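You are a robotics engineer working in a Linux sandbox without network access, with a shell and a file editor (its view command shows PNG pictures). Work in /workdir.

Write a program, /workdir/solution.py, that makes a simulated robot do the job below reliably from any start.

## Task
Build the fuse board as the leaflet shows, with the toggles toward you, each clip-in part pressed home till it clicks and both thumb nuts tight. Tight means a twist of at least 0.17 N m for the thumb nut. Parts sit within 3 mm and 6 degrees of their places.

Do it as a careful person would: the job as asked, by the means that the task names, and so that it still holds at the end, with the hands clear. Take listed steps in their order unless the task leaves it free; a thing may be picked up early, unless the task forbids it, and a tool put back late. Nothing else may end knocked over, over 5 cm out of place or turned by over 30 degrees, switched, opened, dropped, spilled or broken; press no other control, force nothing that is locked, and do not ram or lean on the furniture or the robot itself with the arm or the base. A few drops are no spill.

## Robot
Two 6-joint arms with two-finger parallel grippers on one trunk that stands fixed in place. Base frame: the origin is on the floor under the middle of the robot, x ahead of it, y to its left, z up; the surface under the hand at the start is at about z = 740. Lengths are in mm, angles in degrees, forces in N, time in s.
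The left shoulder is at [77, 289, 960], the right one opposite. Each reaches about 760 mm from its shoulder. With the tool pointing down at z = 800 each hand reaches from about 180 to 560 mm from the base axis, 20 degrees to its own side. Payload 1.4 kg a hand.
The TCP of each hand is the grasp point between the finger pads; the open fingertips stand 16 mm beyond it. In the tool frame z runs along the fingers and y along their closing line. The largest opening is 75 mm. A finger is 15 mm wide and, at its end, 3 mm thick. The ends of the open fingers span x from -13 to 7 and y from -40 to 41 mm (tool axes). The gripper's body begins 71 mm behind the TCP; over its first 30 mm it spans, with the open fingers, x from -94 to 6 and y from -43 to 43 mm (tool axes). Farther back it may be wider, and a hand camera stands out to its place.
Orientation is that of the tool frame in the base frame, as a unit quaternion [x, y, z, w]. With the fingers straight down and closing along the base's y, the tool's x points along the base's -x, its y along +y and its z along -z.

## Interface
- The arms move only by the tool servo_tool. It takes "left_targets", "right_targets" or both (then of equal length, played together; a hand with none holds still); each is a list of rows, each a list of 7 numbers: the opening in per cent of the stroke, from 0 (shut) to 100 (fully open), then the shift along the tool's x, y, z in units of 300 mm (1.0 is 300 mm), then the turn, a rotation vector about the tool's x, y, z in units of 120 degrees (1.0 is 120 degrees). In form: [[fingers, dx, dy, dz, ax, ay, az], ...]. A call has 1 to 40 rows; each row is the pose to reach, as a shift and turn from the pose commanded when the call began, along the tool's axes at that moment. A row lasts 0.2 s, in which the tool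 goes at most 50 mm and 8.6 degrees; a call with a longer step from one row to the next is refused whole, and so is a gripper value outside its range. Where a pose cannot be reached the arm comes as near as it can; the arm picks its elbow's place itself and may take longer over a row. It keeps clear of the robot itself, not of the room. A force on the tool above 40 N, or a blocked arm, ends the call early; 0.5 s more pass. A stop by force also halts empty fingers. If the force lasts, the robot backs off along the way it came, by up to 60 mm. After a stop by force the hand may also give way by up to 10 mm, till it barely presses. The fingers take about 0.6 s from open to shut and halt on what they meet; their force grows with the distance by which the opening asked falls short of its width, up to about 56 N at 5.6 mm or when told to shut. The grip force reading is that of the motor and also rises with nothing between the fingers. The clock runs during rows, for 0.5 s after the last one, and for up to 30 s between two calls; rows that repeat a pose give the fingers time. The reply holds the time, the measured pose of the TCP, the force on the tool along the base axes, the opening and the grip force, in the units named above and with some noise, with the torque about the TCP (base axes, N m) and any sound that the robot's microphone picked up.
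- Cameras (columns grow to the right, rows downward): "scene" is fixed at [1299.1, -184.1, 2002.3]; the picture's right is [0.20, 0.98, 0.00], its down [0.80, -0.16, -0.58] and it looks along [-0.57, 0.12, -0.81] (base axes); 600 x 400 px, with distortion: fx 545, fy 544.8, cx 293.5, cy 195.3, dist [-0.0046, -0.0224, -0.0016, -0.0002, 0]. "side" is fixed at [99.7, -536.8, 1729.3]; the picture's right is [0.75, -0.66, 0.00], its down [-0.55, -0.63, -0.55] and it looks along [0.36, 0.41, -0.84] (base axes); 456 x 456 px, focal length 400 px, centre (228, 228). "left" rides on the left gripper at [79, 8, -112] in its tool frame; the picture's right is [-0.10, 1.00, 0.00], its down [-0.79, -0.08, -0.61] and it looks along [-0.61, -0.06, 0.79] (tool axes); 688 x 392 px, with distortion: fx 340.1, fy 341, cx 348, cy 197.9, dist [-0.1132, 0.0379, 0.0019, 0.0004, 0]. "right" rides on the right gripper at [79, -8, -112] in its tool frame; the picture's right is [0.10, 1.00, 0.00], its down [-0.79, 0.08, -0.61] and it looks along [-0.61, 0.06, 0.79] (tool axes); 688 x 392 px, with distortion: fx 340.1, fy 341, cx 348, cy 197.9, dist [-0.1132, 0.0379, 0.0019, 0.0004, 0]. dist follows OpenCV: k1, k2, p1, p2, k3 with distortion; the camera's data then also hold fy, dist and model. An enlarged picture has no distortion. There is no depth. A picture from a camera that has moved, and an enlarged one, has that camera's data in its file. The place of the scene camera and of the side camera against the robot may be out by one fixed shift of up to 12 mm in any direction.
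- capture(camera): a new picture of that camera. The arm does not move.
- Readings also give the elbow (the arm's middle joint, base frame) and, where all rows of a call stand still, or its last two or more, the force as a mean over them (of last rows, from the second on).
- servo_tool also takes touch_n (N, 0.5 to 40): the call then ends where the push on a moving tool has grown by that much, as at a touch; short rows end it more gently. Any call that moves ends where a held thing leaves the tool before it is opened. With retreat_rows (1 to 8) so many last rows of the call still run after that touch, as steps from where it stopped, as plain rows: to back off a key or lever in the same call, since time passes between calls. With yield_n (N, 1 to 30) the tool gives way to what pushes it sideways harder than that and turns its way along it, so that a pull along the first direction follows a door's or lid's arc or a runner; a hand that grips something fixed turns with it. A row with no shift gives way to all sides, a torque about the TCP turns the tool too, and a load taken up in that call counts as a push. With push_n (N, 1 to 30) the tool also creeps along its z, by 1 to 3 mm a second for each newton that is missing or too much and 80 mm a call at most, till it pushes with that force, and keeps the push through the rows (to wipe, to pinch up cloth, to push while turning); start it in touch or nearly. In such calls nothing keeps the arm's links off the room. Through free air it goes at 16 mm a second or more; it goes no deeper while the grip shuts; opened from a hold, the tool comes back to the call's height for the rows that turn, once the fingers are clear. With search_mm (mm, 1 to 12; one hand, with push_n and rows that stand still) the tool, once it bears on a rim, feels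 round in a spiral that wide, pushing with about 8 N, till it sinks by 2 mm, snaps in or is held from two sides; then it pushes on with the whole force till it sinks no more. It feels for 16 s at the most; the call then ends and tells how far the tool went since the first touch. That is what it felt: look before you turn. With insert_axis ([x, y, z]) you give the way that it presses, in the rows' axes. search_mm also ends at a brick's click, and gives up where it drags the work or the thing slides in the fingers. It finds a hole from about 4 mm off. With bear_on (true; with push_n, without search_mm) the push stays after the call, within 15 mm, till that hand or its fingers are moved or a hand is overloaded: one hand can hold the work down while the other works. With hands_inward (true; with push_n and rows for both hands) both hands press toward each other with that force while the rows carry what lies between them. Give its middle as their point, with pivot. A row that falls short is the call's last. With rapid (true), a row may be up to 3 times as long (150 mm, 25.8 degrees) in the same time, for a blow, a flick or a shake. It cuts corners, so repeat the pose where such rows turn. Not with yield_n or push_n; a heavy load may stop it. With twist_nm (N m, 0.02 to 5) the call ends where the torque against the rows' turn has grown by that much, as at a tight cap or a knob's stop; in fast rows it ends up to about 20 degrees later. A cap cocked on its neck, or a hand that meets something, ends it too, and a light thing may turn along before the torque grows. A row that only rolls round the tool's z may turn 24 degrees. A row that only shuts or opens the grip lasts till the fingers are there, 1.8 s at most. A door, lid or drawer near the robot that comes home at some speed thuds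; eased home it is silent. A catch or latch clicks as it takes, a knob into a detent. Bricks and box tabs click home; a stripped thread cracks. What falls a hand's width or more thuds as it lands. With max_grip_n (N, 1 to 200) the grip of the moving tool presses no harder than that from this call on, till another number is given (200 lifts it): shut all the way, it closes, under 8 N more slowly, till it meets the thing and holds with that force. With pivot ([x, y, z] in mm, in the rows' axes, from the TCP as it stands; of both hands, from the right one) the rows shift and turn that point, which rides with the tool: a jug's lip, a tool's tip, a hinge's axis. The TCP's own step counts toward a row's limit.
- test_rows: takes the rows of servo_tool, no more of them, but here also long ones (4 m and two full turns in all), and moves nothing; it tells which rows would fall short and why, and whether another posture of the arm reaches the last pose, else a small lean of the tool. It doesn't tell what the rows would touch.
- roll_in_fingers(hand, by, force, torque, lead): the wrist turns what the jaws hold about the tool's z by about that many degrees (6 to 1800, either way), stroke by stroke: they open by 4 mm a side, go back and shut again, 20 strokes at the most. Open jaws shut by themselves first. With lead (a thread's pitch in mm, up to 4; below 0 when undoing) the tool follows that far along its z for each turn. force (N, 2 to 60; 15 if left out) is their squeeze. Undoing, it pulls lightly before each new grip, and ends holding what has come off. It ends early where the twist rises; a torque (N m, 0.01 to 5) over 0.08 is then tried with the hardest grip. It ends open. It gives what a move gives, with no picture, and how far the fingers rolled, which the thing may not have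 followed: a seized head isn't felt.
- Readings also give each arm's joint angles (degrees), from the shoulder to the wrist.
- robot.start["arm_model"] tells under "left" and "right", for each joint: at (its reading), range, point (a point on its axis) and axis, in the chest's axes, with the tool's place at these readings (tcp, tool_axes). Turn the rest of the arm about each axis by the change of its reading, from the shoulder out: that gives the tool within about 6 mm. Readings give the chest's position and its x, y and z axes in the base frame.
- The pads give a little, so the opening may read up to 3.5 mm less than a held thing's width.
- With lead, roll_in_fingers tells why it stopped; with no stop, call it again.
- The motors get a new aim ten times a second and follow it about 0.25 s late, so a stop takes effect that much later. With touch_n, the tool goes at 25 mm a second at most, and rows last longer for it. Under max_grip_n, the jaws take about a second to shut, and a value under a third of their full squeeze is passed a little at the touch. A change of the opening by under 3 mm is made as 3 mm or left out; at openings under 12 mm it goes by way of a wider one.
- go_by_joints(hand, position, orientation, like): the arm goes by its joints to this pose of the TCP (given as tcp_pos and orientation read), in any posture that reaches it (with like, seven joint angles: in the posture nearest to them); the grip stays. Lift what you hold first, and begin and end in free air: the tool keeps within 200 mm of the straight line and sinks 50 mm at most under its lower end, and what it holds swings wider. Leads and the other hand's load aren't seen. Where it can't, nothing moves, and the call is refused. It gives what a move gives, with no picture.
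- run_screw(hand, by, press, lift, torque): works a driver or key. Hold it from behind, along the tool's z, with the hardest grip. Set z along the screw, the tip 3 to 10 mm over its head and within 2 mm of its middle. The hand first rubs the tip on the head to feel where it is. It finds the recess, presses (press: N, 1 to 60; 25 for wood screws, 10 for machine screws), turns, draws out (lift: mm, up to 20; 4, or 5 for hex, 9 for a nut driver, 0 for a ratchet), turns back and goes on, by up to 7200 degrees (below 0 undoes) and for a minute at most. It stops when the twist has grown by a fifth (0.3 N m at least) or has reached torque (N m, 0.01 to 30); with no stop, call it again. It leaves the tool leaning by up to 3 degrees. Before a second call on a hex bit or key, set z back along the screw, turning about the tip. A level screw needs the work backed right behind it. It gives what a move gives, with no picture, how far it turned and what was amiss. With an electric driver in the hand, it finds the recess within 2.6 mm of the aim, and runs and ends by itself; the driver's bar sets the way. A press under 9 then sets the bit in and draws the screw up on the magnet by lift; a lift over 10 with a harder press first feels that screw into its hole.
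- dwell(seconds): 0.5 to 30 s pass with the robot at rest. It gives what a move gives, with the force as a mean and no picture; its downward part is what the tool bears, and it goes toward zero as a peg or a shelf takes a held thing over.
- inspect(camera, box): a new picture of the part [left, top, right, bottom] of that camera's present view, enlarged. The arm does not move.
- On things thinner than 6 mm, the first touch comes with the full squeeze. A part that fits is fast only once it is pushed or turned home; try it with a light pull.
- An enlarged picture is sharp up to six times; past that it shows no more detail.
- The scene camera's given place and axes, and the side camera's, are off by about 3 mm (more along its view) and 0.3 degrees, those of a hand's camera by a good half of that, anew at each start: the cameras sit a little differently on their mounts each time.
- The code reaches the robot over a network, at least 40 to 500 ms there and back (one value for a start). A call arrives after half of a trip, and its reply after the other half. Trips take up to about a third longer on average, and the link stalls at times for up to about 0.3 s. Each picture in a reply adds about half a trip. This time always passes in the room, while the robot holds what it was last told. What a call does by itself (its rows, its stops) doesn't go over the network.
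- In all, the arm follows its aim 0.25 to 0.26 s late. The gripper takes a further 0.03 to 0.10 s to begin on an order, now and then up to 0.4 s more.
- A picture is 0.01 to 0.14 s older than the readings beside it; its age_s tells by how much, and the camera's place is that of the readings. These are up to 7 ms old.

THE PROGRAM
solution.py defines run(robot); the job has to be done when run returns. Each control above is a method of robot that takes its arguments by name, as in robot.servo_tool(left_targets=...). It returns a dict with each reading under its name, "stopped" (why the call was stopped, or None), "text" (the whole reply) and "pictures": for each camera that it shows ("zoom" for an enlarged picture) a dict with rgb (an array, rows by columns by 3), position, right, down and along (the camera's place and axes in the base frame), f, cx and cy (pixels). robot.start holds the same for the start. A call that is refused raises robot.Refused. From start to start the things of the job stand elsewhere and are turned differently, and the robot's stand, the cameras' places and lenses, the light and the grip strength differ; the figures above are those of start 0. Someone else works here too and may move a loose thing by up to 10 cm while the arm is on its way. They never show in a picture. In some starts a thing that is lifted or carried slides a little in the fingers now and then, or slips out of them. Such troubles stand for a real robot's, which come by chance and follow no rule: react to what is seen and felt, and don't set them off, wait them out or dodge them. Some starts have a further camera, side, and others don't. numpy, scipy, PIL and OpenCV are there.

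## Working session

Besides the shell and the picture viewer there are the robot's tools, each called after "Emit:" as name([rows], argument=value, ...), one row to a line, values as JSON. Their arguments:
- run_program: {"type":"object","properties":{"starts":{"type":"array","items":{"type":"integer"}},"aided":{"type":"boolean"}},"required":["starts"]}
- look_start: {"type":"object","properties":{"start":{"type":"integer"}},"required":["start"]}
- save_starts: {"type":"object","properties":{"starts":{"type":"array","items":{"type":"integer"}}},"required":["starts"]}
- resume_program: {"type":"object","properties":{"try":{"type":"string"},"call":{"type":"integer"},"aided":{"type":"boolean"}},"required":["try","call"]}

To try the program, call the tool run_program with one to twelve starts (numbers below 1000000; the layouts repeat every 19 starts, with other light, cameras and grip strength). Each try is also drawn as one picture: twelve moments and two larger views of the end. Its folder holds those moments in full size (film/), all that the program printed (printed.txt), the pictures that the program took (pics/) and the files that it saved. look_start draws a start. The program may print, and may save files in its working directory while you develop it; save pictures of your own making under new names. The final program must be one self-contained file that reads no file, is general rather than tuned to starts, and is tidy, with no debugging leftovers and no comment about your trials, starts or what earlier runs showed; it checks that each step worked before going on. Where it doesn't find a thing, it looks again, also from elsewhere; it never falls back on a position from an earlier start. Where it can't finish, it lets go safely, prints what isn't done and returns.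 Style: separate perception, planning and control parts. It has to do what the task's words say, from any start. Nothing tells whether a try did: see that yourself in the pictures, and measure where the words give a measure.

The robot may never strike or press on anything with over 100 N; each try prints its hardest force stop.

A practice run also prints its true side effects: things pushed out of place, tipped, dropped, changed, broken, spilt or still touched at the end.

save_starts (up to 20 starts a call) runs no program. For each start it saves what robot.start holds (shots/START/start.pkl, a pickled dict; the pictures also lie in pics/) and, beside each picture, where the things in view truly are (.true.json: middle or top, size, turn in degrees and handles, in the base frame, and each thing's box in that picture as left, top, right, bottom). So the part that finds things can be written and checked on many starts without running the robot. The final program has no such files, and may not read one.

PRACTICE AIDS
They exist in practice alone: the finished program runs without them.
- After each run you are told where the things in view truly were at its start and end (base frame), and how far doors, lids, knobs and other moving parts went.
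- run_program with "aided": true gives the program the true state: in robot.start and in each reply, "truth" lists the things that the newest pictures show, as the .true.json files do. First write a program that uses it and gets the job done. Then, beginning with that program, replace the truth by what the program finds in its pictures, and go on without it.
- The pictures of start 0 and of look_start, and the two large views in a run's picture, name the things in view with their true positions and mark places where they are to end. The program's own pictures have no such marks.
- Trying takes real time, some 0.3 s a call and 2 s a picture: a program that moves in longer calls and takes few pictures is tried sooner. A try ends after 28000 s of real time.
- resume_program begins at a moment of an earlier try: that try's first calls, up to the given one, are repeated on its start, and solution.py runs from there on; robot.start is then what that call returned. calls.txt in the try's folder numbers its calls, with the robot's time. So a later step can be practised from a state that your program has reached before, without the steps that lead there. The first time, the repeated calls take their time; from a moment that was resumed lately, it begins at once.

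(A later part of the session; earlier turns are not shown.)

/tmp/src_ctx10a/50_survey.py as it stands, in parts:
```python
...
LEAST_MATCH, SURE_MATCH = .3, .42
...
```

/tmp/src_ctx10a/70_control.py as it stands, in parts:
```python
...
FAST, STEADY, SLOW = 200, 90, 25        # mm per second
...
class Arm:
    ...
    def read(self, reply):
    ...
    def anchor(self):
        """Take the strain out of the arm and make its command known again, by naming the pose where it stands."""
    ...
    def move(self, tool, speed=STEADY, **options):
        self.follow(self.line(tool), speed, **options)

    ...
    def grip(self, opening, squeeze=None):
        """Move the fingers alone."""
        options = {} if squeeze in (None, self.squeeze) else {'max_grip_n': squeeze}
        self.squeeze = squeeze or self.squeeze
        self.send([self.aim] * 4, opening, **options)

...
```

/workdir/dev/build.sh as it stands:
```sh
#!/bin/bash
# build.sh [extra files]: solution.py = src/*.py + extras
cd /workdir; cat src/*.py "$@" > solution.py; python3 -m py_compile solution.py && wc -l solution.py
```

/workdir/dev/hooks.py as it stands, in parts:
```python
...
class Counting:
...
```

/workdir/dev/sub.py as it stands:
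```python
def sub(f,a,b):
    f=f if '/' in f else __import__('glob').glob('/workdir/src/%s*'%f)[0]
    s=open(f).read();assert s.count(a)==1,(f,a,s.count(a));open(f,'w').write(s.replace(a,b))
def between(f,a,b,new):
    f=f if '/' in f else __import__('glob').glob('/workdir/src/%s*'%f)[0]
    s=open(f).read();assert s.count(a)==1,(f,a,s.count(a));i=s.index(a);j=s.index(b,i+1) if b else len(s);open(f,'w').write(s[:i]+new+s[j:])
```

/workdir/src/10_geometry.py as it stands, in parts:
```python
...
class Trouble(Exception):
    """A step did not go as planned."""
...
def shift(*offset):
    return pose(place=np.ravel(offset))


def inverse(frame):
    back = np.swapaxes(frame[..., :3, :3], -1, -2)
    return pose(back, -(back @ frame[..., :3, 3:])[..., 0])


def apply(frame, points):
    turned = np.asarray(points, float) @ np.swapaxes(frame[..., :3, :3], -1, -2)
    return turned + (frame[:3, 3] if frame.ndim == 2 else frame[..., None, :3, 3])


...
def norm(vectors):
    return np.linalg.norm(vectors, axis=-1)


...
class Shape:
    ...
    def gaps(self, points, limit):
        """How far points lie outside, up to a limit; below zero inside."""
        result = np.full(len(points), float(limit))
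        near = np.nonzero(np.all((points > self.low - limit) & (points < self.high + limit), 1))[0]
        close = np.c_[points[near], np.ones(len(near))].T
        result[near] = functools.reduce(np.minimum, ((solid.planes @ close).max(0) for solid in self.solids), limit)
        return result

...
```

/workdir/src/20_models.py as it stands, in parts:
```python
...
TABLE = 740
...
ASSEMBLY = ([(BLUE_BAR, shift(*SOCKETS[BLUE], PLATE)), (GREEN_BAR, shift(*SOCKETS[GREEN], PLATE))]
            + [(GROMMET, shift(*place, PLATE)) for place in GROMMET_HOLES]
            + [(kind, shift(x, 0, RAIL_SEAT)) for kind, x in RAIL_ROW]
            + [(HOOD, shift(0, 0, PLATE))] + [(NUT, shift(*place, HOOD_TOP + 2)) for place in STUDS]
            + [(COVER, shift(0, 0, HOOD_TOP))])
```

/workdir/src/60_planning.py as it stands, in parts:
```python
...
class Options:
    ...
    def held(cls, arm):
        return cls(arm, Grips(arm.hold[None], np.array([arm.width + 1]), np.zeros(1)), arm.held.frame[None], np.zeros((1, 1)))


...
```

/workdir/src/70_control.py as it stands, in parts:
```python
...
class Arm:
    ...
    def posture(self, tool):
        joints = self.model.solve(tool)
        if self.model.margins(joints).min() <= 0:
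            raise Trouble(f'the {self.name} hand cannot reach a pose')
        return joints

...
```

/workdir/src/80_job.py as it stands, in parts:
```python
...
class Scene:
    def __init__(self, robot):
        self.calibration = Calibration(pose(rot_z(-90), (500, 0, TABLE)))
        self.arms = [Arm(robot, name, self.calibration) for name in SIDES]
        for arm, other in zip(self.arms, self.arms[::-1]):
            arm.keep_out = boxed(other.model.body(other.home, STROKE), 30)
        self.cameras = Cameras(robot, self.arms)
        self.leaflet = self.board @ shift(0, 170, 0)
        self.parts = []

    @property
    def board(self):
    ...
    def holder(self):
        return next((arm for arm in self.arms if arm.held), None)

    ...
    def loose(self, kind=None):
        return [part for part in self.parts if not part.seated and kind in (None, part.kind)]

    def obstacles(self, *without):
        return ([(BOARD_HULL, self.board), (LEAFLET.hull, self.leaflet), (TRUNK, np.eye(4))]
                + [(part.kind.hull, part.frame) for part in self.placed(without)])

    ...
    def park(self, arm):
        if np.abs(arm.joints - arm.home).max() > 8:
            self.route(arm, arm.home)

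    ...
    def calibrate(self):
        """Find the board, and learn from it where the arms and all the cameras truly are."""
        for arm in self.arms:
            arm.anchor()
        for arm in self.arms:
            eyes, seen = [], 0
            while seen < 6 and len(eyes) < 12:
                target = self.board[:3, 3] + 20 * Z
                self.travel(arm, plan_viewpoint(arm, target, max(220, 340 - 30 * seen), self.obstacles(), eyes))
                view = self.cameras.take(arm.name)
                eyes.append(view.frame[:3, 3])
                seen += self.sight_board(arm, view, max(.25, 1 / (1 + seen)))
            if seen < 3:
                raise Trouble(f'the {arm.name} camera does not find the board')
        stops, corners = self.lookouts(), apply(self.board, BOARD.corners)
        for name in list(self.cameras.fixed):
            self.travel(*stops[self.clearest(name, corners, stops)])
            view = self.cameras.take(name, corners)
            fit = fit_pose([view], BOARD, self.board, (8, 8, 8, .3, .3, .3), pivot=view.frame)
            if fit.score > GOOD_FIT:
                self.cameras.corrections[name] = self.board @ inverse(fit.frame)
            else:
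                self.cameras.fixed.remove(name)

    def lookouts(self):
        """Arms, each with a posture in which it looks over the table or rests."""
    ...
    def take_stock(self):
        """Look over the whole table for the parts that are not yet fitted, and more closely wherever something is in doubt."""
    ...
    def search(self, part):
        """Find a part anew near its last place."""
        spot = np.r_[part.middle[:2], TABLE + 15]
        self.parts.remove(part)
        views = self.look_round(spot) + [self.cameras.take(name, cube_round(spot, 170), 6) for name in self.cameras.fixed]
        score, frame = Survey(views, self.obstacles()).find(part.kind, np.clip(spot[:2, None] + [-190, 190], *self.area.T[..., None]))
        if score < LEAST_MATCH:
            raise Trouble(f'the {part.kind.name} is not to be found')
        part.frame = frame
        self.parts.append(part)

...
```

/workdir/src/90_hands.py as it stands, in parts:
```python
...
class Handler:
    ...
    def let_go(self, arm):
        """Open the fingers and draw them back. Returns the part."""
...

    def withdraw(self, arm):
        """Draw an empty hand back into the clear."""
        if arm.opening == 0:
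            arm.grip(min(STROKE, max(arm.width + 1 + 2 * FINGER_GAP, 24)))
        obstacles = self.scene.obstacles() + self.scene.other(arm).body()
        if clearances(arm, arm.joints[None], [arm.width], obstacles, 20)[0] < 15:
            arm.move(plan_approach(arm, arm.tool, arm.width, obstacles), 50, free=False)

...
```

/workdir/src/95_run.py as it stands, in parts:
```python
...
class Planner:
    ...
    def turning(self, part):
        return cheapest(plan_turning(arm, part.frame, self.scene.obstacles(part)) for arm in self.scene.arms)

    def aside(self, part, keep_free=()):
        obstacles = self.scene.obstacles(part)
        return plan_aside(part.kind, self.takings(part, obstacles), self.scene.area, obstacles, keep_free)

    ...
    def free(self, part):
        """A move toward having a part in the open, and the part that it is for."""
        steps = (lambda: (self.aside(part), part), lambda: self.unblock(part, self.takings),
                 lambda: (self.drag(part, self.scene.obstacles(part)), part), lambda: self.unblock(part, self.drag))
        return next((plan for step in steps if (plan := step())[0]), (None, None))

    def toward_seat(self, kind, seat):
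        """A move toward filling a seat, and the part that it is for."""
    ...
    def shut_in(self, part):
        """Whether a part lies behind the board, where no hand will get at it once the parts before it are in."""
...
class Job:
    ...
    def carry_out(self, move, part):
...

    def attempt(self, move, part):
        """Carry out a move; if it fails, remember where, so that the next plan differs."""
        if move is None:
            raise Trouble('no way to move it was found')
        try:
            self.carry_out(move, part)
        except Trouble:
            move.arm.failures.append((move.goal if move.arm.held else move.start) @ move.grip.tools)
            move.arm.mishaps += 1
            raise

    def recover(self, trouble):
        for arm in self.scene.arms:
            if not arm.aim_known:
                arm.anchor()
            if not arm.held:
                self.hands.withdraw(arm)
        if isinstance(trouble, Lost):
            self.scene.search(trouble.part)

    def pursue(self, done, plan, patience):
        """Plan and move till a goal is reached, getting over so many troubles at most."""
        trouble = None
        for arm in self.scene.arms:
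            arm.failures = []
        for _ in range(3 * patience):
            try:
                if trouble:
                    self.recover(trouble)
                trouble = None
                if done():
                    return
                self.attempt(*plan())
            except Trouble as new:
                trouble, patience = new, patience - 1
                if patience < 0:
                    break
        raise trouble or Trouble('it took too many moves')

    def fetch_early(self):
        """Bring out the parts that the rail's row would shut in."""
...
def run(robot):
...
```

```bash
cd /workdir; cat dev/exp12.py dev/off.py dev/tools.py | cut -c1-220; sed -n 1,200p dev/hooks.py | cut -c1-200
```

```text
def run(robot):
    robot=Counting(robot)
    if 'BLOB' in globals(): scene=restore(robot,BLOB,CALLS)
    else: scene=Scene(robot);scene.calibrate();scene.take_stock();checkpoint(scene)
    job=Job(scene)
    if -1 in STEPS: job.fetch_early()
    for i,(kind,seat) in enumerate(ASSEMBLY):
        if i in STEPS: job.install(kind,seat)
    checkpoint(scene)
    for arm in scene.arms: scene.park(arm)
exec(open('/workdir/dev/tools.py').read())
import base64,zlib
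_cwd=os.getcwd();os.makedirs('/tmp/off',exist_ok=True);os.chdir('/tmp/off');exec(open('/workdir/dev/hooks.py').read());os.chdir(_cwd)
def ck(path):
    return restore(None,base64.b85encode(zlib.compress(open(path,'rb').read())),0)
import pickle,json,sys,time,glob,os
for _f in sorted(glob.glob('/workdir/src/*.py')): exec(compile(open(_f).read(),_f,'exec'))
np.set_printoptions(precision=2,suppress=True,linewidth=200)
sys.path.insert(0,'/workdir/dev');from mont import mont
def load(path):
    p=json.load(open(path+'.json'));p={k:(np.array(v) if isinstance(v,list) else v) for k,v in p.items()};p['rgb']=cv2.imread(path+'.png')[...,::-1].copy();return p
def draw(view,outs,scale=2,gain=1.4,crop=False):
    im=cv2.resize(np.clip(view.raw[...,::-1]*gain,0,255).astype('u1'),None,fx=scale,fy=scale,interpolation=cv2.INTER_CUBIC)
    for o in outs:
        for p,w in zip(o.pixels,o.weights): cv2.circle(im,tuple(np.round(((p+.5)*scale-.5)*16).astype(int)),14,(0,0,255) if w==1 else (255,0,255),-1,cv2.LINE_AA,4)
    if crop:
        P=np.vstack([o.pixels for o in outs])*scale;a=np.maximum(P.min(0)-20,0).astype(int);b=(P.max(0)+20).astype(int);im=im[a[1]:b[1],a[0]:b[0]]
    return im
def wire(im,view,shape,T,col=(0,0,255),scale=1):
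    P=apply(T,shape.corners)
    for a,b in shape.ends:
        S=np.linspace(P[a],P[b],12);S=S[apply(inverse(view.frame),S)[:,2]>20]
        if len(S)>1: cv2.polylines(im,[np.round(((view.project(S)+.5)*scale-.5)*16).astype(np.int32)],False,col,1,cv2.LINE_AA,4)
def em(J,off,st,w,prior,x0,sigmas):
    x=np.zeros(J.shape[1])
    for s in sigmas:
        d=off-(J@x)[:,None];k=st*np.exp(-.5*(d/s)**2);t=k.sum(1);W=w*t/(t+.15)/s**2*.3
        r=(k*d).sum(1)/(t+1e-9)
        x=x+np.linalg.solve((J.T*W)@J+np.diag(prior),J.T@(W*r)-prior*(x+x0))
    return x,np.sum(w*t)/w.sum(),(J.T*W)@J
def coarse(view,shape,T,sig,blur,reach=14,n=4000,others=()):
    o=Outline(view,shape,T,others,count=300);piv=T@shift(shape.middle);J=o.motion(T,piv)
    R=o.responses(reach,blur);R=R**2/(R**2+.15**2)*o.weights[:,None]
    rng=np.random.default_rng(0);xs=rng.normal(size=(n,6))*sig
    for it in range(5):
        idx=np.clip(np.round(xs@J.T/blur).astype(int)+reach,0,2*reach);sc=R[np.arange(len(J)),idx].sum(1)
        best=xs[np.argsort(-sc)[:40]];xs=np.vstack([best,np.repeat(best,30,0)+rng.normal(size=(1200,6))*np.array(sig)*.35*.7**it])
    return piv@twist(best[0])@inverse(piv)@T
def refine(view,shape,T,sig,steps=((2,8),(1,6),(1,4)),others=()):
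    for blur,reach in steps:
        o=Outline(view,shape,T,others);piv=T@shift(shape.middle);J=o.motion(T,piv)
        x,sc,H=em(J,*o.candidates(reach,blur),o.weights,1/np.array(sig,float)**2,np.zeros(6),np.geomspace(reach*blur/2.5,blur*.8,10))
        T=piv@twist(x)@inverse(piv)@T
    return T,sc
def bundle(build,p,views,Ts,free,steps,sig=(20,20,20,3,3,3),count=900,psig=3.):
    for blur,reach in steps:
        shape=build(p);dV=[(build({**p,k:p[k]+.01}).corners-shape.corners)/.01 for k in free]
        Js,offs,sts,ws=[],[],[],[];n=len(free)
        for i,(v,T) in enumerate(zip(views,Ts)):
            o=Outline(v,shape,T,count=count);Jp=o.motion(T,T);e=shape.ends[o.edge]
            J=np.zeros((len(Jp),n+6*len(views)));J[:,n+6*i:n+6*i+6]=Jp
            for k,d in enumerate(dV): J[:,k]=np.sum(Jp[:,:3]*(d[e[:,0]]*(1-o.share[:,None])+d[e[:,1]]*o.share[:,None]),1)
            a,b=o.candidates(reach,blur);Js.append(J);offs.append(a);sts.append(b);ws.append(o.weights)
        prior=1/np.r_[np.full(n,psig),np.tile(sig,len(views))]**2
        x,sc,H=em(np.vstack(Js),np.vstack(offs),np.vstack(sts),np.concatenate(ws),prior,0,np.geomspace(reach*blur/2.5,blur*.9,12))
        p={**p,**{k:p[k]+x[i] for i,k in enumerate(free)}};Ts=[T@twist(x[n+6*i:n+6*i+6]) for i,T in enumerate(Ts)]
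    sd=np.sqrt(np.diag(np.linalg.inv(H+np.diag(prior))))
    print('score %.2f'%sc,' '.join('%s=%.2f(%.2f)'%(k,p[k],sd[i]) for i,k in enumerate(free)))
    return p,Ts
def undump(d):
    v=View.__new__(View);v.raw=cv2.imdecode(d['png'],1);v.valid=cv2.imdecode(d['valid'],0);v.slopes={}
    for k in ('f','centre','frame','balance','size','margin','name'): setattr(v,k,d[k])
    v.camera=v.name;v.blockers=[(Shape([Solid(p,*np.split(c,2)) for p,c in sh]),fr) for sh,fr in d['blockers']];return v
def bgr(v,g=115): return np.clip(v.raw[...,::-1]*v.balance[::-1]*g,0,255).astype('u1')
def truth(s):
    T={}
    for f in glob.glob(f'/workdir/shots/{s%19}/pics/*.true.json'):
        for t in json.load(open(f))['things']: T[(t['name'],*t['centre'])]=t
    return list(T.values())
DATA={1:'011_start1',**{s:'012_start%d'%s for s in (0,3,4,7,8,9,10,14,15,17)}}
def survey_data(s):
    L=pickle.load(open(f'/workdir/dev/data/{s}.pkl','rb'))
    return [undump(e[1]) for e in L if e[0]=='survey'],[e for e in L if e[0]=='board'][0][1]
KINDS=list(dict.fromkeys(k for k,_ in ASSEMBLY));COUNT={k:sum(a is k for a,_ in ASSEMBLY) for k in KINDS}
def true_of(s,kind):
    w=kind.name.split();return [t for t in truth(s) if w[0] in t['name'] and w[-1] in t['name']]


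# ---------------- development hooks ----------------
import pickle,time,sys,traceback,re
np.set_printoptions(precision=1,suppress=True,linewidth=220)
_DBG=open('dbg.txt','w',buffering=1)
def dbg(*a): print(*a,file=_DBG)
LOG=[];STATE={'n':0,'calls':0,'truth':{}}
def dump(view):
    return dict(png=cv2.imencode('.png',view.raw)[1],f=view.f,centre=view.centre,valid=cv2.imencode('.png',view.valid)[1],frame=view.frame,balance=view.balance.copy(),size=view.size,margin=view.margin
                blockers=[([(s.paint,s.corners) for s in sh.solids],fr) for sh,fr in view.blockers],name=view.camera)
def overlay(view,things,tag,others=()):
    im=np.clip(view.raw[...,::-1]*view.balance[::-1]*115,0,255).astype('u1')
    for (shape,frame),col in zip(things,[(0,0,255),(0,255,0),(255,0,255)]*9):
        try: o=Outline(view,shape,frame,others)
        except Exception: continue
        for p in o.pixels: cv2.circle(im,tuple(np.round(p*16).astype(int)),10,col,-1,cv2.LINE_AA,4)
    STATE['n']+=1;cv2.putText(im,tag,(4,im.shape[0]-6),0,.5,(0,255,255),1);cv2.imwrite('v%03d.jpg'%STATE['n'],im);return 'v%03d'%STATE['n']
def wrap(cls,name,after=None,before=None):
    old=getattr(cls,name) if not isinstance(cls,dict) else cls[name]
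    def new(*a,**k):
        pre=before(*a,**k) if before else None
        r=old(*a,**k)
        if after: after(r,pre,*a,**k)
        return r
    if isinstance(cls,dict): cls[name]=new
    else: setattr(cls,name,new)
def save(): pickle.dump(LOG,open('log.pkl','wb'))
class Counting:
    def __init__(s,robot): s.robot=robot;s.start=robot.start;s.Refused=robot.Refused
    def __getattr__(s,n):
        f=getattr(s.robot,n)
        def g(**k):
            STATE['calls']+=1;r=f(**k)
            extra=[l for l in r.get('text','').split('\n') if not re.match(r'(time_s|stops so far|left_|right_|chest|left joints allow|right joints allow)',l) and l.strip()]
            if n not in('capture','inspect') and extra: dbg('      said[%d]'%STATE['calls'],' | '.join(extra)[:300])
            if r.get('truth'): STATE['last']=[t for t in r['truth'] if isinstance(t,dict)]
            return r
        return g
KN={k.name:k for k,_ in ASSEMBLY}
def checkpoint(scene):
    st=dict(cal=(scene.calibration.first_board,scene.calibration.values,scene.calibration.sightings),leaflet=scene.leaflet,corr=scene.cameras.corrections,bal=scene.cameras.balances,
            wide={n:dump(v) for n,v in scene.cameras.wide.items()},parts=[(p.kind.name,{k:v for k,v in vars(p).items() if k!='kind'}) for p in scene.parts],
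            arms=[({k:v for k,v in vars(a).items() if k not in('robot','calibration','friction','held','reply','keep_out')},vars(a.friction),a.held and scene.parts.index(a.held)) for a in scene.arms])
    pickle.dump(st,open('ck%d.pkl'%STATE['calls'],'wb'));dbg('CHECKPOINT',STATE['calls'],'t',max(a.reply['time_s'] for a in scene.arms))
def undump(d):
    v=View.__new__(View);v.raw=cv2.imdecode(d['png'],1);v.valid=cv2.imdecode(d['valid'],0);v.slopes={}
    for k in ('f','centre','frame','balance','size','margin'): setattr(v,k,d[k])
    v.camera=v.name=d['name'];v.blockers=[(Shape([Solid(p,*np.split(c,2)) for p,c in sh]),fr) for sh,fr in d['blockers']];return v
def restore(robot,blob,calls):
    import base64,zlib
    st=pickle.loads(zlib.decompress(base64.b85decode(blob)));scene=Scene.__new__(Scene);C=scene.calibration=Calibration(st['cal'][0]);C.values,C.sightings=st['cal'][1:];C.refit()
    scene.leaflet=st['leaflet'];scene.parts=[Part(KN[n],**d) for n,d in st['parts']];scene.arms=[]
    for d,fr,h in st['arms']:
        a=Arm.__new__(Arm);a.push=np.zeros(6);a.failures=[];a.mishaps=0;vars(a).update(d);a.robot=robot;a.calibration=C;a.friction=Friction();a.clicks=0;'widening' in fr and vars(a.friction).update(fr
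    for a,o in zip(scene.arms,scene.arms[::-1]): a.keep_out=boxed(o.model.body(o.home,STROKE),30)
    c=scene.cameras=Cameras.__new__(Cameras);c.robot=robot;c.arms={a.name:a for a in scene.arms};c.wide={n:undump(d) for n,d in st['wide'].items()};c.fixed=[n for n in c.wide if n not in c.arms];c.cor
    STATE['calls']=calls;return scene
def r2(a): return np.round(a,2).tolist()
VERB=1
def _fol(r,pre,self,path,speed=FAST,*a,**k):
    if VERB>1: dbg('      follow',self.name[0],speed,'miss',r2(self.joints-path[-1]),self.tool[:3,3]-self.model.tool(path[-1])[:3,3])
wrap(Arm,'follow',_fol)
wrap(Arm,'settle',lambda r,pre,self,tool,*a,**k: dbg('    settle',(STATE['calls']-pre)//2,untwist(inverse(tool)@self.tool)),lambda *a,**k:STATE['calls'])
wrap(Arm,'grip',lambda r,pre,self,*a,**k: a[0]!=39 and dbg('    grip',self.name,a,self.width,self.reply[self.name+'_gripper_force']))
wrap(Handler,'reach',lambda r,pre,arm,hover,goal,*a: dbg('    reach',untwist(inverse(goal)@arm.tool),'q',arm.joints.round()));Handler.reach=staticmethod(Handler.reach)
def _m(r,pre,self,view,part,frame,spread,pivot=None):
    P=pivot if pivot is not None else shift(part.middle)
    v=overlay(view,[(part.kind.shape,r.frame)],part.kind.name,self.scenery(part))
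    if VERB: dbg('      match',view.camera,'%.2f n%d'%(r.score,r.points),untwist(inverse(P)@r.frame@inverse(frame)@P),v)
wrap(Scene,'match',_m)
def true_middle(part):
    c=[t for t in STATE.get('last',[]) if part.kind.name.split()[-1] in t['name'] and part.kind.name.split()[0] in t['name']]
    if c:
        t=min(c,key=lambda t:norm(t['centre']-part.middle));return 'TRUE-est %s tilt %s yaw %s'%(t['centre']-part.middle,t.get('tilt'),t.get('yaw'))
wrap(Scene,'refit_held',lambda r,pre,self,arm,views: dbg('    refit',untwist(inverse(arm.hold)@pre),true_middle(arm.held)),lambda self,arm,views:arm.hold)
wrap(Scene,'register',lambda r,pre,self,arm: dbg('    register',untwist(inverse(arm.tool)@arm.model.base@inverse(pre)@arm.tool),overlay(r,[(BOARD,self.board)],'board',self.scenery()[1:])),lambda self,
wrap(Scene,'overview',lambda r,pre,self: STATE.__setitem__('views',r))
def _ts(r,pre,self,*a,**k):
    pickle.dump([('survey',dump(v)) for v in STATE['views']]+[('board',self.board,self.calibration.values)],open('survey%d.pkl'%STATE['calls'],'wb'))
    dbg('stock',[(p.kind.name[:2]+p.kind.name.split()[-1][:2],*p.middle[:2].round().astype(int).tolist()) for p in self.parts if not p.seated])
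wrap(Scene,'take_stock',_ts)
FR=open('fric.txt','w',buffering=1)
def _fl(self,path,speed=FAST,opening=None,free=True,push=None,**k): return self.aims_along(path,speed)[1]*free
wrap(Arm,'follow',lambda r,pre,self,path,speed=FAST,*a,**k: pre.any() and print(self.side,speed,[k for k,_ in ASSEMBLY].index(self.held.kind) if self.held else -1,*r2(self.joints),*pre,*r2(self.aim-se
def _pl(self,m,p):
    pre=STATE.get('cpu',0);STATE['cpu']=time.process_time()
    if m: dbg('MOVE',p.kind.name,m.arm.name,m.action,'%.1f'%m.cost,'at',p.middle[:2].round(),'grip',m.grip.tools[:3,3],m.grip.tools[:3,2],m.grip.tools[:3,0],m.grip.widths,'goal',m.goal[:3,3],'%.0fs'%(
wrap(Job,'carry_out',None,_pl)
wrap(Scene,'search',lambda r,pre,self,part: dbg('    search',part.kind.name,pre.round(),'->',part.middle.round(),part.frame[2,:3].round(1),true_middle(part)),lambda self,part:part.middle)
wrap(Job,'recover',lambda r,pre,self,t: checkpoint(self.scene),lambda self,t: dbg('TROUBLE',t,[(f.name,f.lineno) for f in traceback.extract_tb(t.__traceback__)][1:] if VERB>1 else [f.name for f in tra
wrap(Job,'install',None,lambda self,kind,seat:(checkpoint(self.scene),dbg('STEP',[i for i,(k,s) in enumerate(ASSEMBLY) if s is seat][0],kind.name)))
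def off(arm):
    A=STATE['seat'];return untwist(inverse(pose(A[0],A[1][:3,3]))@arm.tool@inverse(arm.hold)@inverse(A[1])@pose(A[0],A[1][:3,3]))
def _en(self,arm,seat): STATE['seat']=(self.scene.board[:3,:3],self.scene.board@seat);checkpoint(self.scene)
wrap(Handler,'enter',lambda r,pre,self,arm,seat: STATE.pop('seat') and None,_en)
wrap(Arm,'move',lambda r,pre,self,*a,**k: 'seat' in STATE and self.held and dbg('    at',off(self),self.reply[self.name+'_ft_force'],self.joints.round() if not 'push' in k else ''))
wrap(Handler,'look_at_held',lambda r,pre,self,arm,*a: 'seat' in STATE and dbg('    measured',off(arm)))
wrap(Arm,'anchor',None,lambda self: dbg('    anchor',self.reply.get(self.name+'_ft_force'),'clicks',self.clicks))
def _sn(self,arm,seat): STATE['seat']=(self.scene.board[:3,:3],self.scene.board@seat);checkpoint(self.scene)
wrap(Handler,'start_nut',lambda r,pre,self,arm,stroke: STATE.pop('seat') and None,_sn)
wrap(Handler,'tighten',lambda r,pre,self,arm,tools: dbg('    tighten',r))
wrap(Handler,'take_again',lambda r,pre,arm,tools,tol: dbg('    again',len(tools)*5,*pre,arm.tool[:3,3]-tools[0][:3,3]),lambda arm,tools,tol: (arm.torque,arm.width,arm.reply[arm.name+'_ft_force']));Han
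def _so(r,pre,self,part,move):
    arm=move.arm;seat=inverse(self.scene.board)@move.goal
    v=self.cameras.take(arm.name);fit=fit_pose([v],NUT.shape,self.scene.board@seat,(.5,.5,3,.1,.1,.1),self.scene.scenery(pre));dbg('    nut seen',(inverse(self.scene.board@seat)@fit.frame)[:3,3],fit.s
wrap(Handler,'screw_down',_so,lambda self,part,move:part)
```

```bash
cd /workdir; cat dev/tail.py dev/sum.sh dev/resume.py; sed -n 10,22p src/10_geometry.py; sed -n 167,210p src/10_geometry.py; cat dev/exp17.py | cut -c1-200 | tail -25
```

```text
_run=run
def run(robot):
    try: _run(robot)
    except Exception: dbg('FAILED',traceback.format_exc()[-500:])
    import resource;dbg('END rss',resource.getrusage(0).ru_maxrss//1024,'cpu %.0f'%time.process_time())
#!/bin/bash
# sum.sh RUN : per start, only the troubles with the move before each
for d in /workdir/runs/$1_*; do echo "== $(basename $d) $(grep -h '^END' $d/dbg.txt) side=$(ls $d/pics | grep -c side)"; python3 - $d/dbg.txt ${2:-14} <<'P'
import sys,re
out=[];move=ck=None;L=open(sys.argv[1]).read().split('\n')
for i,l in enumerate(L):
    if l.startswith('CHECK'): ck=l.split()[1]
    if l.startswith('MOVE'): move=re.sub(r' grip.*goal',' ->',l)[5:].rsplit(' ',1)[0];move=re.sub(r' +',' ',move)
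    if l.startswith('TROUBLE'):
        t=l[8:].split(" ['");out.append('  ck%s %s | %s @%s'%(ck,move,t[0][:90],'>'.join(re.findall(r"\w+",t[-1])[1:4])))
    if l.startswith('FAILED'): out.append('  FAILED ck%s '%ck+[x for x in L[i:] if x and not x.startswith('END')][-1][-150:])
n=int(sys.argv[2]);print('\n'.join(out if len(out)<=n else out[:n-3]+['  ... %d more'%(len(out)-n)]+out[-3:]))
P
done
import sys,pickle,zlib,base64,numpy as np,cv2
# resume.py runs/NNN/ckN.pkl [python lines] -> dev/blob.py
st=pickle.load(open(sys.argv[1],'rb'))
for d in st['wide'].values(): d['png']=cv2.imencode('.png',np.zeros((4,4,3),'u1'))[1]
n=int(sys.argv[1].split('ck')[-1][:-4])
open('/workdir/dev/blob.py','w').write('BLOB=%r\nCALLS=%d\n'%(base64.b85encode(zlib.compress(pickle.dumps(st))),n)+'\n'.join(sys.argv[2:])+'\n')


class Trouble(Exception):
    """A step did not go as planned."""


class Lost(Trouble):
    """A part is not where it was thought to be."""

    def __init__(self, part, how):
        super().__init__(f'the {part.kind.name} {how}')
        self.part = part

class Shape:
    """A rigid thing made of painted convex solids."""

    def __init__(self, solids):
        self.solids = solids
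        self.paints = np.array([s.paint for s in solids])
        self.centres = np.array([s.centre for s in solids])
        self.radii = np.array([norm(s.corners - s.centre).max() for s in solids])
        self.planes = np.tile([0, 0, 0, -1e6], (len(solids), max(len(s.planes) for s in solids), 1))
        for index, solid in enumerate(solids):
            self.planes[index, :len(solid.planes)] = solid.planes
        self.corners = np.vstack([s.corners for s in solids])
        starts = np.cumsum([0] + [len(s.corners) for s in solids])
        self.ends = np.vstack([s.ends + start for s, start in zip(solids, starts)])
        self.sides = np.vstack([s.sides for s in solids])
        self.low, self.high = self.corners.min(0), self.corners.max(0)
        self.middle = (self.low + self.high) / 2
        self.radius = norm(self.corners - self.middle).max()

    def skin(self, spacing):
        return np.vstack([solid.skin(spacing) for solid in self.solids])

    def gaps(self, points, limit):
        """How far points lie outside, up to a limit; below zero inside."""
        result = np.full(len(points), float(limit))
        near = np.nonzero(np.all((points > self.low - limit) & (points < self.high + limit), 1))[0]
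        close = np.c_[points[near], np.ones(len(near))].T
        result[near] = functools.reduce(np.minimum, ((solid.planes @ close).max(0) for solid in self.solids), limit)
        return result

    def trace(self, eye, rays):
        """Distance, paint and surface normal where unit rays from the eye first hit."""
        distance, paint, normal = np.full(len(rays), np.inf), np.zeros(len(rays), int), np.zeros((len(rays), 3))
        offsets = self.centres - eye
        ray, solid = np.nonzero(norm(offsets) ** 2 - (rays @ offsets.T) ** 2 < self.radii ** 2)
        slope = np.einsum('nkc,nc->nk', self.planes[solid, :, :3], rays[ray]) + 1e-12
        reach = -(self.planes @ np.r_[eye, 1])[solid] / slope
        entries = np.where(slope < 0, reach, -np.inf)
        entry, face = entries.max(1), entries.argmax(1)
        hits = np.nonzero((entry < np.where(slope > 0, reach, np.inf).min(1)) & (entry > 0))[0]
        hits = hits[np.argsort(-entry[hits])]
        distance[ray[hits]], paint[ray[hits]] = entry[hits], self.paints[solid[hits]]
        normal[ray[hits]] = self.planes[solid[hits], face[hits], :3]
        return distance, paint, normal
            else: goals=[pose(rot_z(rnd.uniform(0,360))@part.frame[:3,:3],s[:3,3]) for s in free_stations(kind,scene.area,scene.obstacles(part))[::3]]
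            if on: goals+=[pose(rot_z(a)@part.frame[:3,:3],goal[:3,3]) for a in range(0,360,20)]
            h=rnd.uniform(45,85) if on else rnd.uniform(60,140)
            load=apply(inverse(arm.hold),kind.skin)
            for g in goals:
                tilt=pose(rotation(rnd.normal(size=3)*(8 if on else 20)));q=arm.model.solve(shift(h*Z)@g@tilt@arm.hold)
                if posture_costs(arm,q)<3 and clearances(arm,q[None],[arm.width+20],scene.obstacles(part),20,load)[0]>10: break
            else: q=arm.joints
            scene.travel(arm,q);part.frame=arm.tool@inverse(arm.hold);arm.held=None;arm.grip(min(75,arm.width+20));arm.anchor()
            scene.parts.remove(part);spot=np.r_[part.middle[:2],TABLE+25];views=[]
            junk.append((Shape([box(DARK,60,60,(0,95))]),shift(*spot[:2],TABLE)))
            eye=scene.arms[int(spot[1]<0)];truth=[]
            for k in range(5):
                scene.travel(eye,plan_viewpoint(eye,spot,270,scene.obstacles(),[v.frame[:3,3] for v in views]));views.append(scene.cameras.take(eye.name));truth+=STATE['last']
            views+=[scene.cameras.take(nm,cube_round(spot,170),6) for nm in scene.cameras.fixed];truth+=STATE['last'];junk.pop()
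            c=[t for t in truth if kind.name.split()[-1] in t['name'] and kind.name.split()[0] in t['name'] and all(norm(t['centre']-p.middle)>9 for p in scene.parts if p.kind is kind)]
            t=min(c,key=lambda t:norm(t['centre']-part.middle)) if c else None
            pickle.dump(dict(kind=kind.name,on=on,dropped=part.frame,views=[dump(v) for v in views],board=scene.board,leaflet=scene.leaflet,parts=[(p.kind.name,p.frame) for p in scene.parts],truth=t,c
            dbg('DROP',n,kind.name,on,part.middle.round(),t and (t['centre'],t.get('tilt'),t.get('yaw')))
            r=kind.shape.radius*.8+3;junk.append((Shape([box(DARK,r,r,(-20,r))]),shift(*(t['centre'] if t else spot))))
        except Trouble as e:
            dbg('SKIP',n,kind.name,e)
            for a in scene.arms:
                a.anchor()
                if a.held: scene.parts.remove(a.held);a.held=None;a.grip(60)
```

```bash
cd /workdir; cp -r src /tmp/src_ctx11a; cat > /tmp/e.py <<'EOF'
exec(open('dev/sub.py').read())
sub('10','''class Lost(Trouble):''','''class Stuck(Trouble):
    """No move was found for the scene as it is believed to be."""


class Lost(Trouble):''')
between('95','    def attempt(self, move, part):','def run(robot):','''    def attempt(self, move, part):
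        """Carry out a move; if it fails, remember where, so that the next plan differs."""
        if move is None:
            raise Stuck('no way to move a part was found')
        try:
            self.carry_out(move, part)
        except Trouble:
            move.arm.failures.append((move.goal if move.arm.held else move.start) @ move.grip.tools)
            move.arm.mishaps += 1
            raise

    def recover(self, trouble):
        """Get the hands clear, and look again for whatever is in doubt."""
        scene = self.scene
        for arm in scene.arms:
            if not arm.aim_known:
                arm.anchor()
            if not arm.held:
                self.hands.withdraw(arm)
        if isinstance(trouble, Stuck) and scene.holder:
            scene.search(self.hands.lower_and_let_go(scene.holder))
        elif isinstance(trouble, Stuck):
            scene.take_stock()
        elif isinstance(trouble, Lost):
            scene.search(trouble.part)

    def pursue(self, done, step, patience):
        """Take steps till a goal is reached, getting over so many troubles at most."""
        trouble = None
        for arm in self.scene.arms:
            arm.failures = []
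        for _ in range(3 * patience):
            try:
                if trouble:
                    self.recover(trouble)
                trouble = None
                if done():
                    return
                step()
            except Trouble as new:
                trouble, patience = new, patience - (6 if isinstance(new, Stuck) else 1)
                if patience < 0:
                    break
        raise trouble or Trouble('it took too many moves')

    def fetch_early(self):
        """Bring out the parts that the rail's row would shut in."""
        scene = self.scene
        for part in scene.loose():
            try:
                self.pursue(lambda: not scene.holder and (part not in scene.parts or not self.planner.shut_in(part)),
                            lambda: self.attempt(*self.planner.free(scene.holder.held if scene.holder else part)), 4)
            except Stuck:
                pass
            except Trouble as trouble:
                self.recover(trouble)

    def occupant(self, seat):
        return next((part for part in self.scene.parts if part.seated and norm((part.frame - self.scene.board @ seat)[:3, 3]) < 1), None)

    def filled(self, seat):
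        part = self.occupant(seat)
        return part and part.fast

    def install(self, kind, seat):
        def step():
            nut = self.occupant(seat)
            self.attempt(*((self.planner.turning(nut), nut) if nut else self.planner.toward_seat(kind, seat)))

        self.pursue(lambda: self.filled(seat), step, 24)

    def work(self):
        scene = self.scene
        self.pursue(lambda: scene.calibrated, scene.calibrate, 2)
        self.pursue(lambda: scene.parts, scene.take_stock, 2)
        self.fetch_early()
        for kind, seat in ASSEMBLY:
            self.install(kind, seat)

    def leave(self):
        """Put down whatever is held, and take both hands away from the work."""
        scene = self.scene
        with contextlib.suppress(Trouble):
            self.pursue(lambda: not scene.holder, lambda: self.attempt(self.planner.aside(scene.holder.held), scene.holder.held), 4)
        for arm in scene.arms:
            for _ in range(3):
                with contextlib.suppress(Trouble):
                    arm.anchor()
                    if arm.held:
                        self.hands.lower_and_let_go(arm)
                    self.hands.withdraw(arm)
                    scene.park(arm)
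                    break


''')
sub('90','''    def withdraw(self, arm):''','''    def lower_and_let_go(self, arm):
        """Put the held part down on whatever is under it. Returns the part."""
        depths = np.arange(0, 400, 3)
        skins = apply(arm.tool @ inverse(arm.hold), arm.held.kind.skin) - np.multiply.outer(depths, Z)[:, None]
        room = np.minimum(gaps(skins, self.scene.obstacles(arm.held), 3), skins[..., 2] - TABLE).min(1)
        with contextlib.suppress(Stuck):
            arm.move(shift(-depths[np.argmax(room < 1)] * Z) @ arm.tool, SLOW, free=False)
        return self.let_go(arm)

    def withdraw(self, arm):''')
sub('80','''        self.parts = []

''','''        self.parts, self.calibrated = [], False

''')
sub('80','''                self.cameras.fixed.remove(name)
''','''                self.cameras.fixed.remove(name)
        self.calibrated = True
''')
sub('80','''        if score < LEAST_MATCH:
            raise Trouble(f'the {part.kind.name} is not to be found')
''','''        if score < LEAST_MATCH:
            return self.take_stock()
''')
sub('70',"raise Trouble(f'the {self.name} hand cannot reach a pose')","raise Trouble(f'the {self.name} hand cannot reach a pose')")
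EOF
python3 /tmp/e.py; cat dev/sub.py; grep -n "def between" -A8 dev/sub.py | head -0; grep -n "^def run" src/95_run.py
```

```text
def sub(f,a,b):
    f=f if '/' in f else __import__('glob').glob('/workdir/src/%s*'%f)[0]
    s=open(f).read();assert s.count(a)==1,(f,a,s.count(a));open(f,'w').write(s.replace(a,b))
def between(f,a,b,new):
    f=f if '/' in f else __import__('glob').glob('/workdir/src/%s*'%f)[0]
    s=open(f).read();assert s.count(a)==1,(f,a,s.count(a));i=s.index(a);j=s.index(b,i+1) if b else len(s);open(f,'w').write(s[:i]+new+s[j:])
179:def run(robot):
```

```bash
cd /workdir; cat > /tmp/e.py <<'EOF'
exec(open('dev/sub.py').read())
between('90','''        depths = np.arange(0, 400, 3)''','''    def withdraw(self, arm):''','''        part, depths = arm.held, np.arange(0, 400, 3)
        skins = apply(arm.tool @ inverse(arm.hold), part.kind.skin) - np.multiply.outer(depths, Z)[:, None]
        room = np.minimum(gaps(skins, self.scene.obstacles(part), 3), skins[..., 2] - TABLE).min(1)
        with contextlib.suppress(Trouble):
            arm.move(shift(-depths[np.argmax(room < 1)] * Z) @ arm.tool, SLOW, free=False)
        return self.let_go(arm) if arm.held else part

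''')
EOF
python3 /tmp/e.py
cat > dev/full.py <<'EOF'
_whole=run
def run(robot): _whole(Counting(robot))
EOF
echo "VERB=0" > dev/blob.py; dev/build.sh dev/hooks.py dev/full.py dev/blob.py dev/tail.py; ls runs/052_start104/ck* | sort -V | tail -3; ls runs/052_start148/ck* | sort -V | tail -30 | xargs -n1 basename | tr '\n' ' '; dev/sum.sh 052 8 | grep -A9 "start104\|start148"
```

```text
2719 solution.py
runs/052_start104/ck231.pkl
runs/052_start104/ck241.pkl
runs/052_start104/ck271.pkl
ck90.pkl ck127.pkl ck151.pkl ck182.pkl ck192.pkl ck244.pkl ck280.pkl ck301.pkl ck305.pkl ck336.pkl ck359.pkl ck417.pkl ck448.pkl ck481.pkl ck501.pkl == 052_start104 END rss 386 cpu 245 side=2
  ck75 grommet left drag 37.3 at [679. 75.] -> [668.8 134.3 740. ] | the grommet is not where it was @carry_out>drag>approach
  ck91 grommet left drag 37.3 at [679. 75.] -> [668.8 134.3 740. ] | no way to move it was found @
  ck91 grommet left drag 37.3 at [679. 75.] -> [668.8 134.3 740. ] | no way to move it was found @
  ck91 grommet left drag 37.3 at [679. 75.] -> [668.8 134.3 740. ] | no way to move it was found @
  ck91 grommet left drag 37.3 at [679. 75.] -> [668.8 134.3 740. ] | no way to move it was found @pursue>attempt
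  ... 8 more
  ck271 grommet left seat 6.4 at [253. 242.] -> [602.4 49.6 757. ] | no way to move it was found @
  ck271 grommet left seat 6.4 at [253. 242.] -> [602.4 49.6 757. ] | no way to move it was found @
  FAILED ck271 <run_path>.Trouble: no way to move it was found
--
== 052_start148 END rss 376 cpu 164 side=2
  ck127 blue terminal bar right seat 0.9 at [340. -3.] -> [412.6 -5.5 756.9] | the blue terminal bar did not click @carry_out>clip_in
  ck182 green terminal bar right drag 37.5 at [ 784. -431.] -> [ 766. -393.3 747. ] | the right hand cannot reach a pose @carry_out>drag>reach
  ck192 green terminal bar right drag 36.3 at [ 780. -416.] -> [ 751.9 -426.5 740.1] | the green terminal bar did not follow the fingers @carry_out>drag
  ck244 green terminal bar right drag 38.0 at [ 763. -422.] -> [ 740.4 -441.4 740.1] | the green terminal bar is not where it was @carry_out>drag>approach
  ck280 green terminal bar right drag 34.7 at [ 763. -422.] -> [ 685.3 -467.3 740.1] | the green terminal bar did not follow the fingers @carry_out>drag
  ... 4 more
  ck448 green terminal bar right seat 4.8 at [ 656. -442.] -> [ 412.3 -101.5 757. ] | the green terminal bar did not click @carry_out>clip_in
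  ck481 green terminal bar right seat 5.8 at [410. -97.] -> [ 412.3 -101.5 757. ] | the green terminal bar did not click @carry_out>clip_in
  FAILED ck501 <run_path>.Lost: the green terminal bar is not where it was
```

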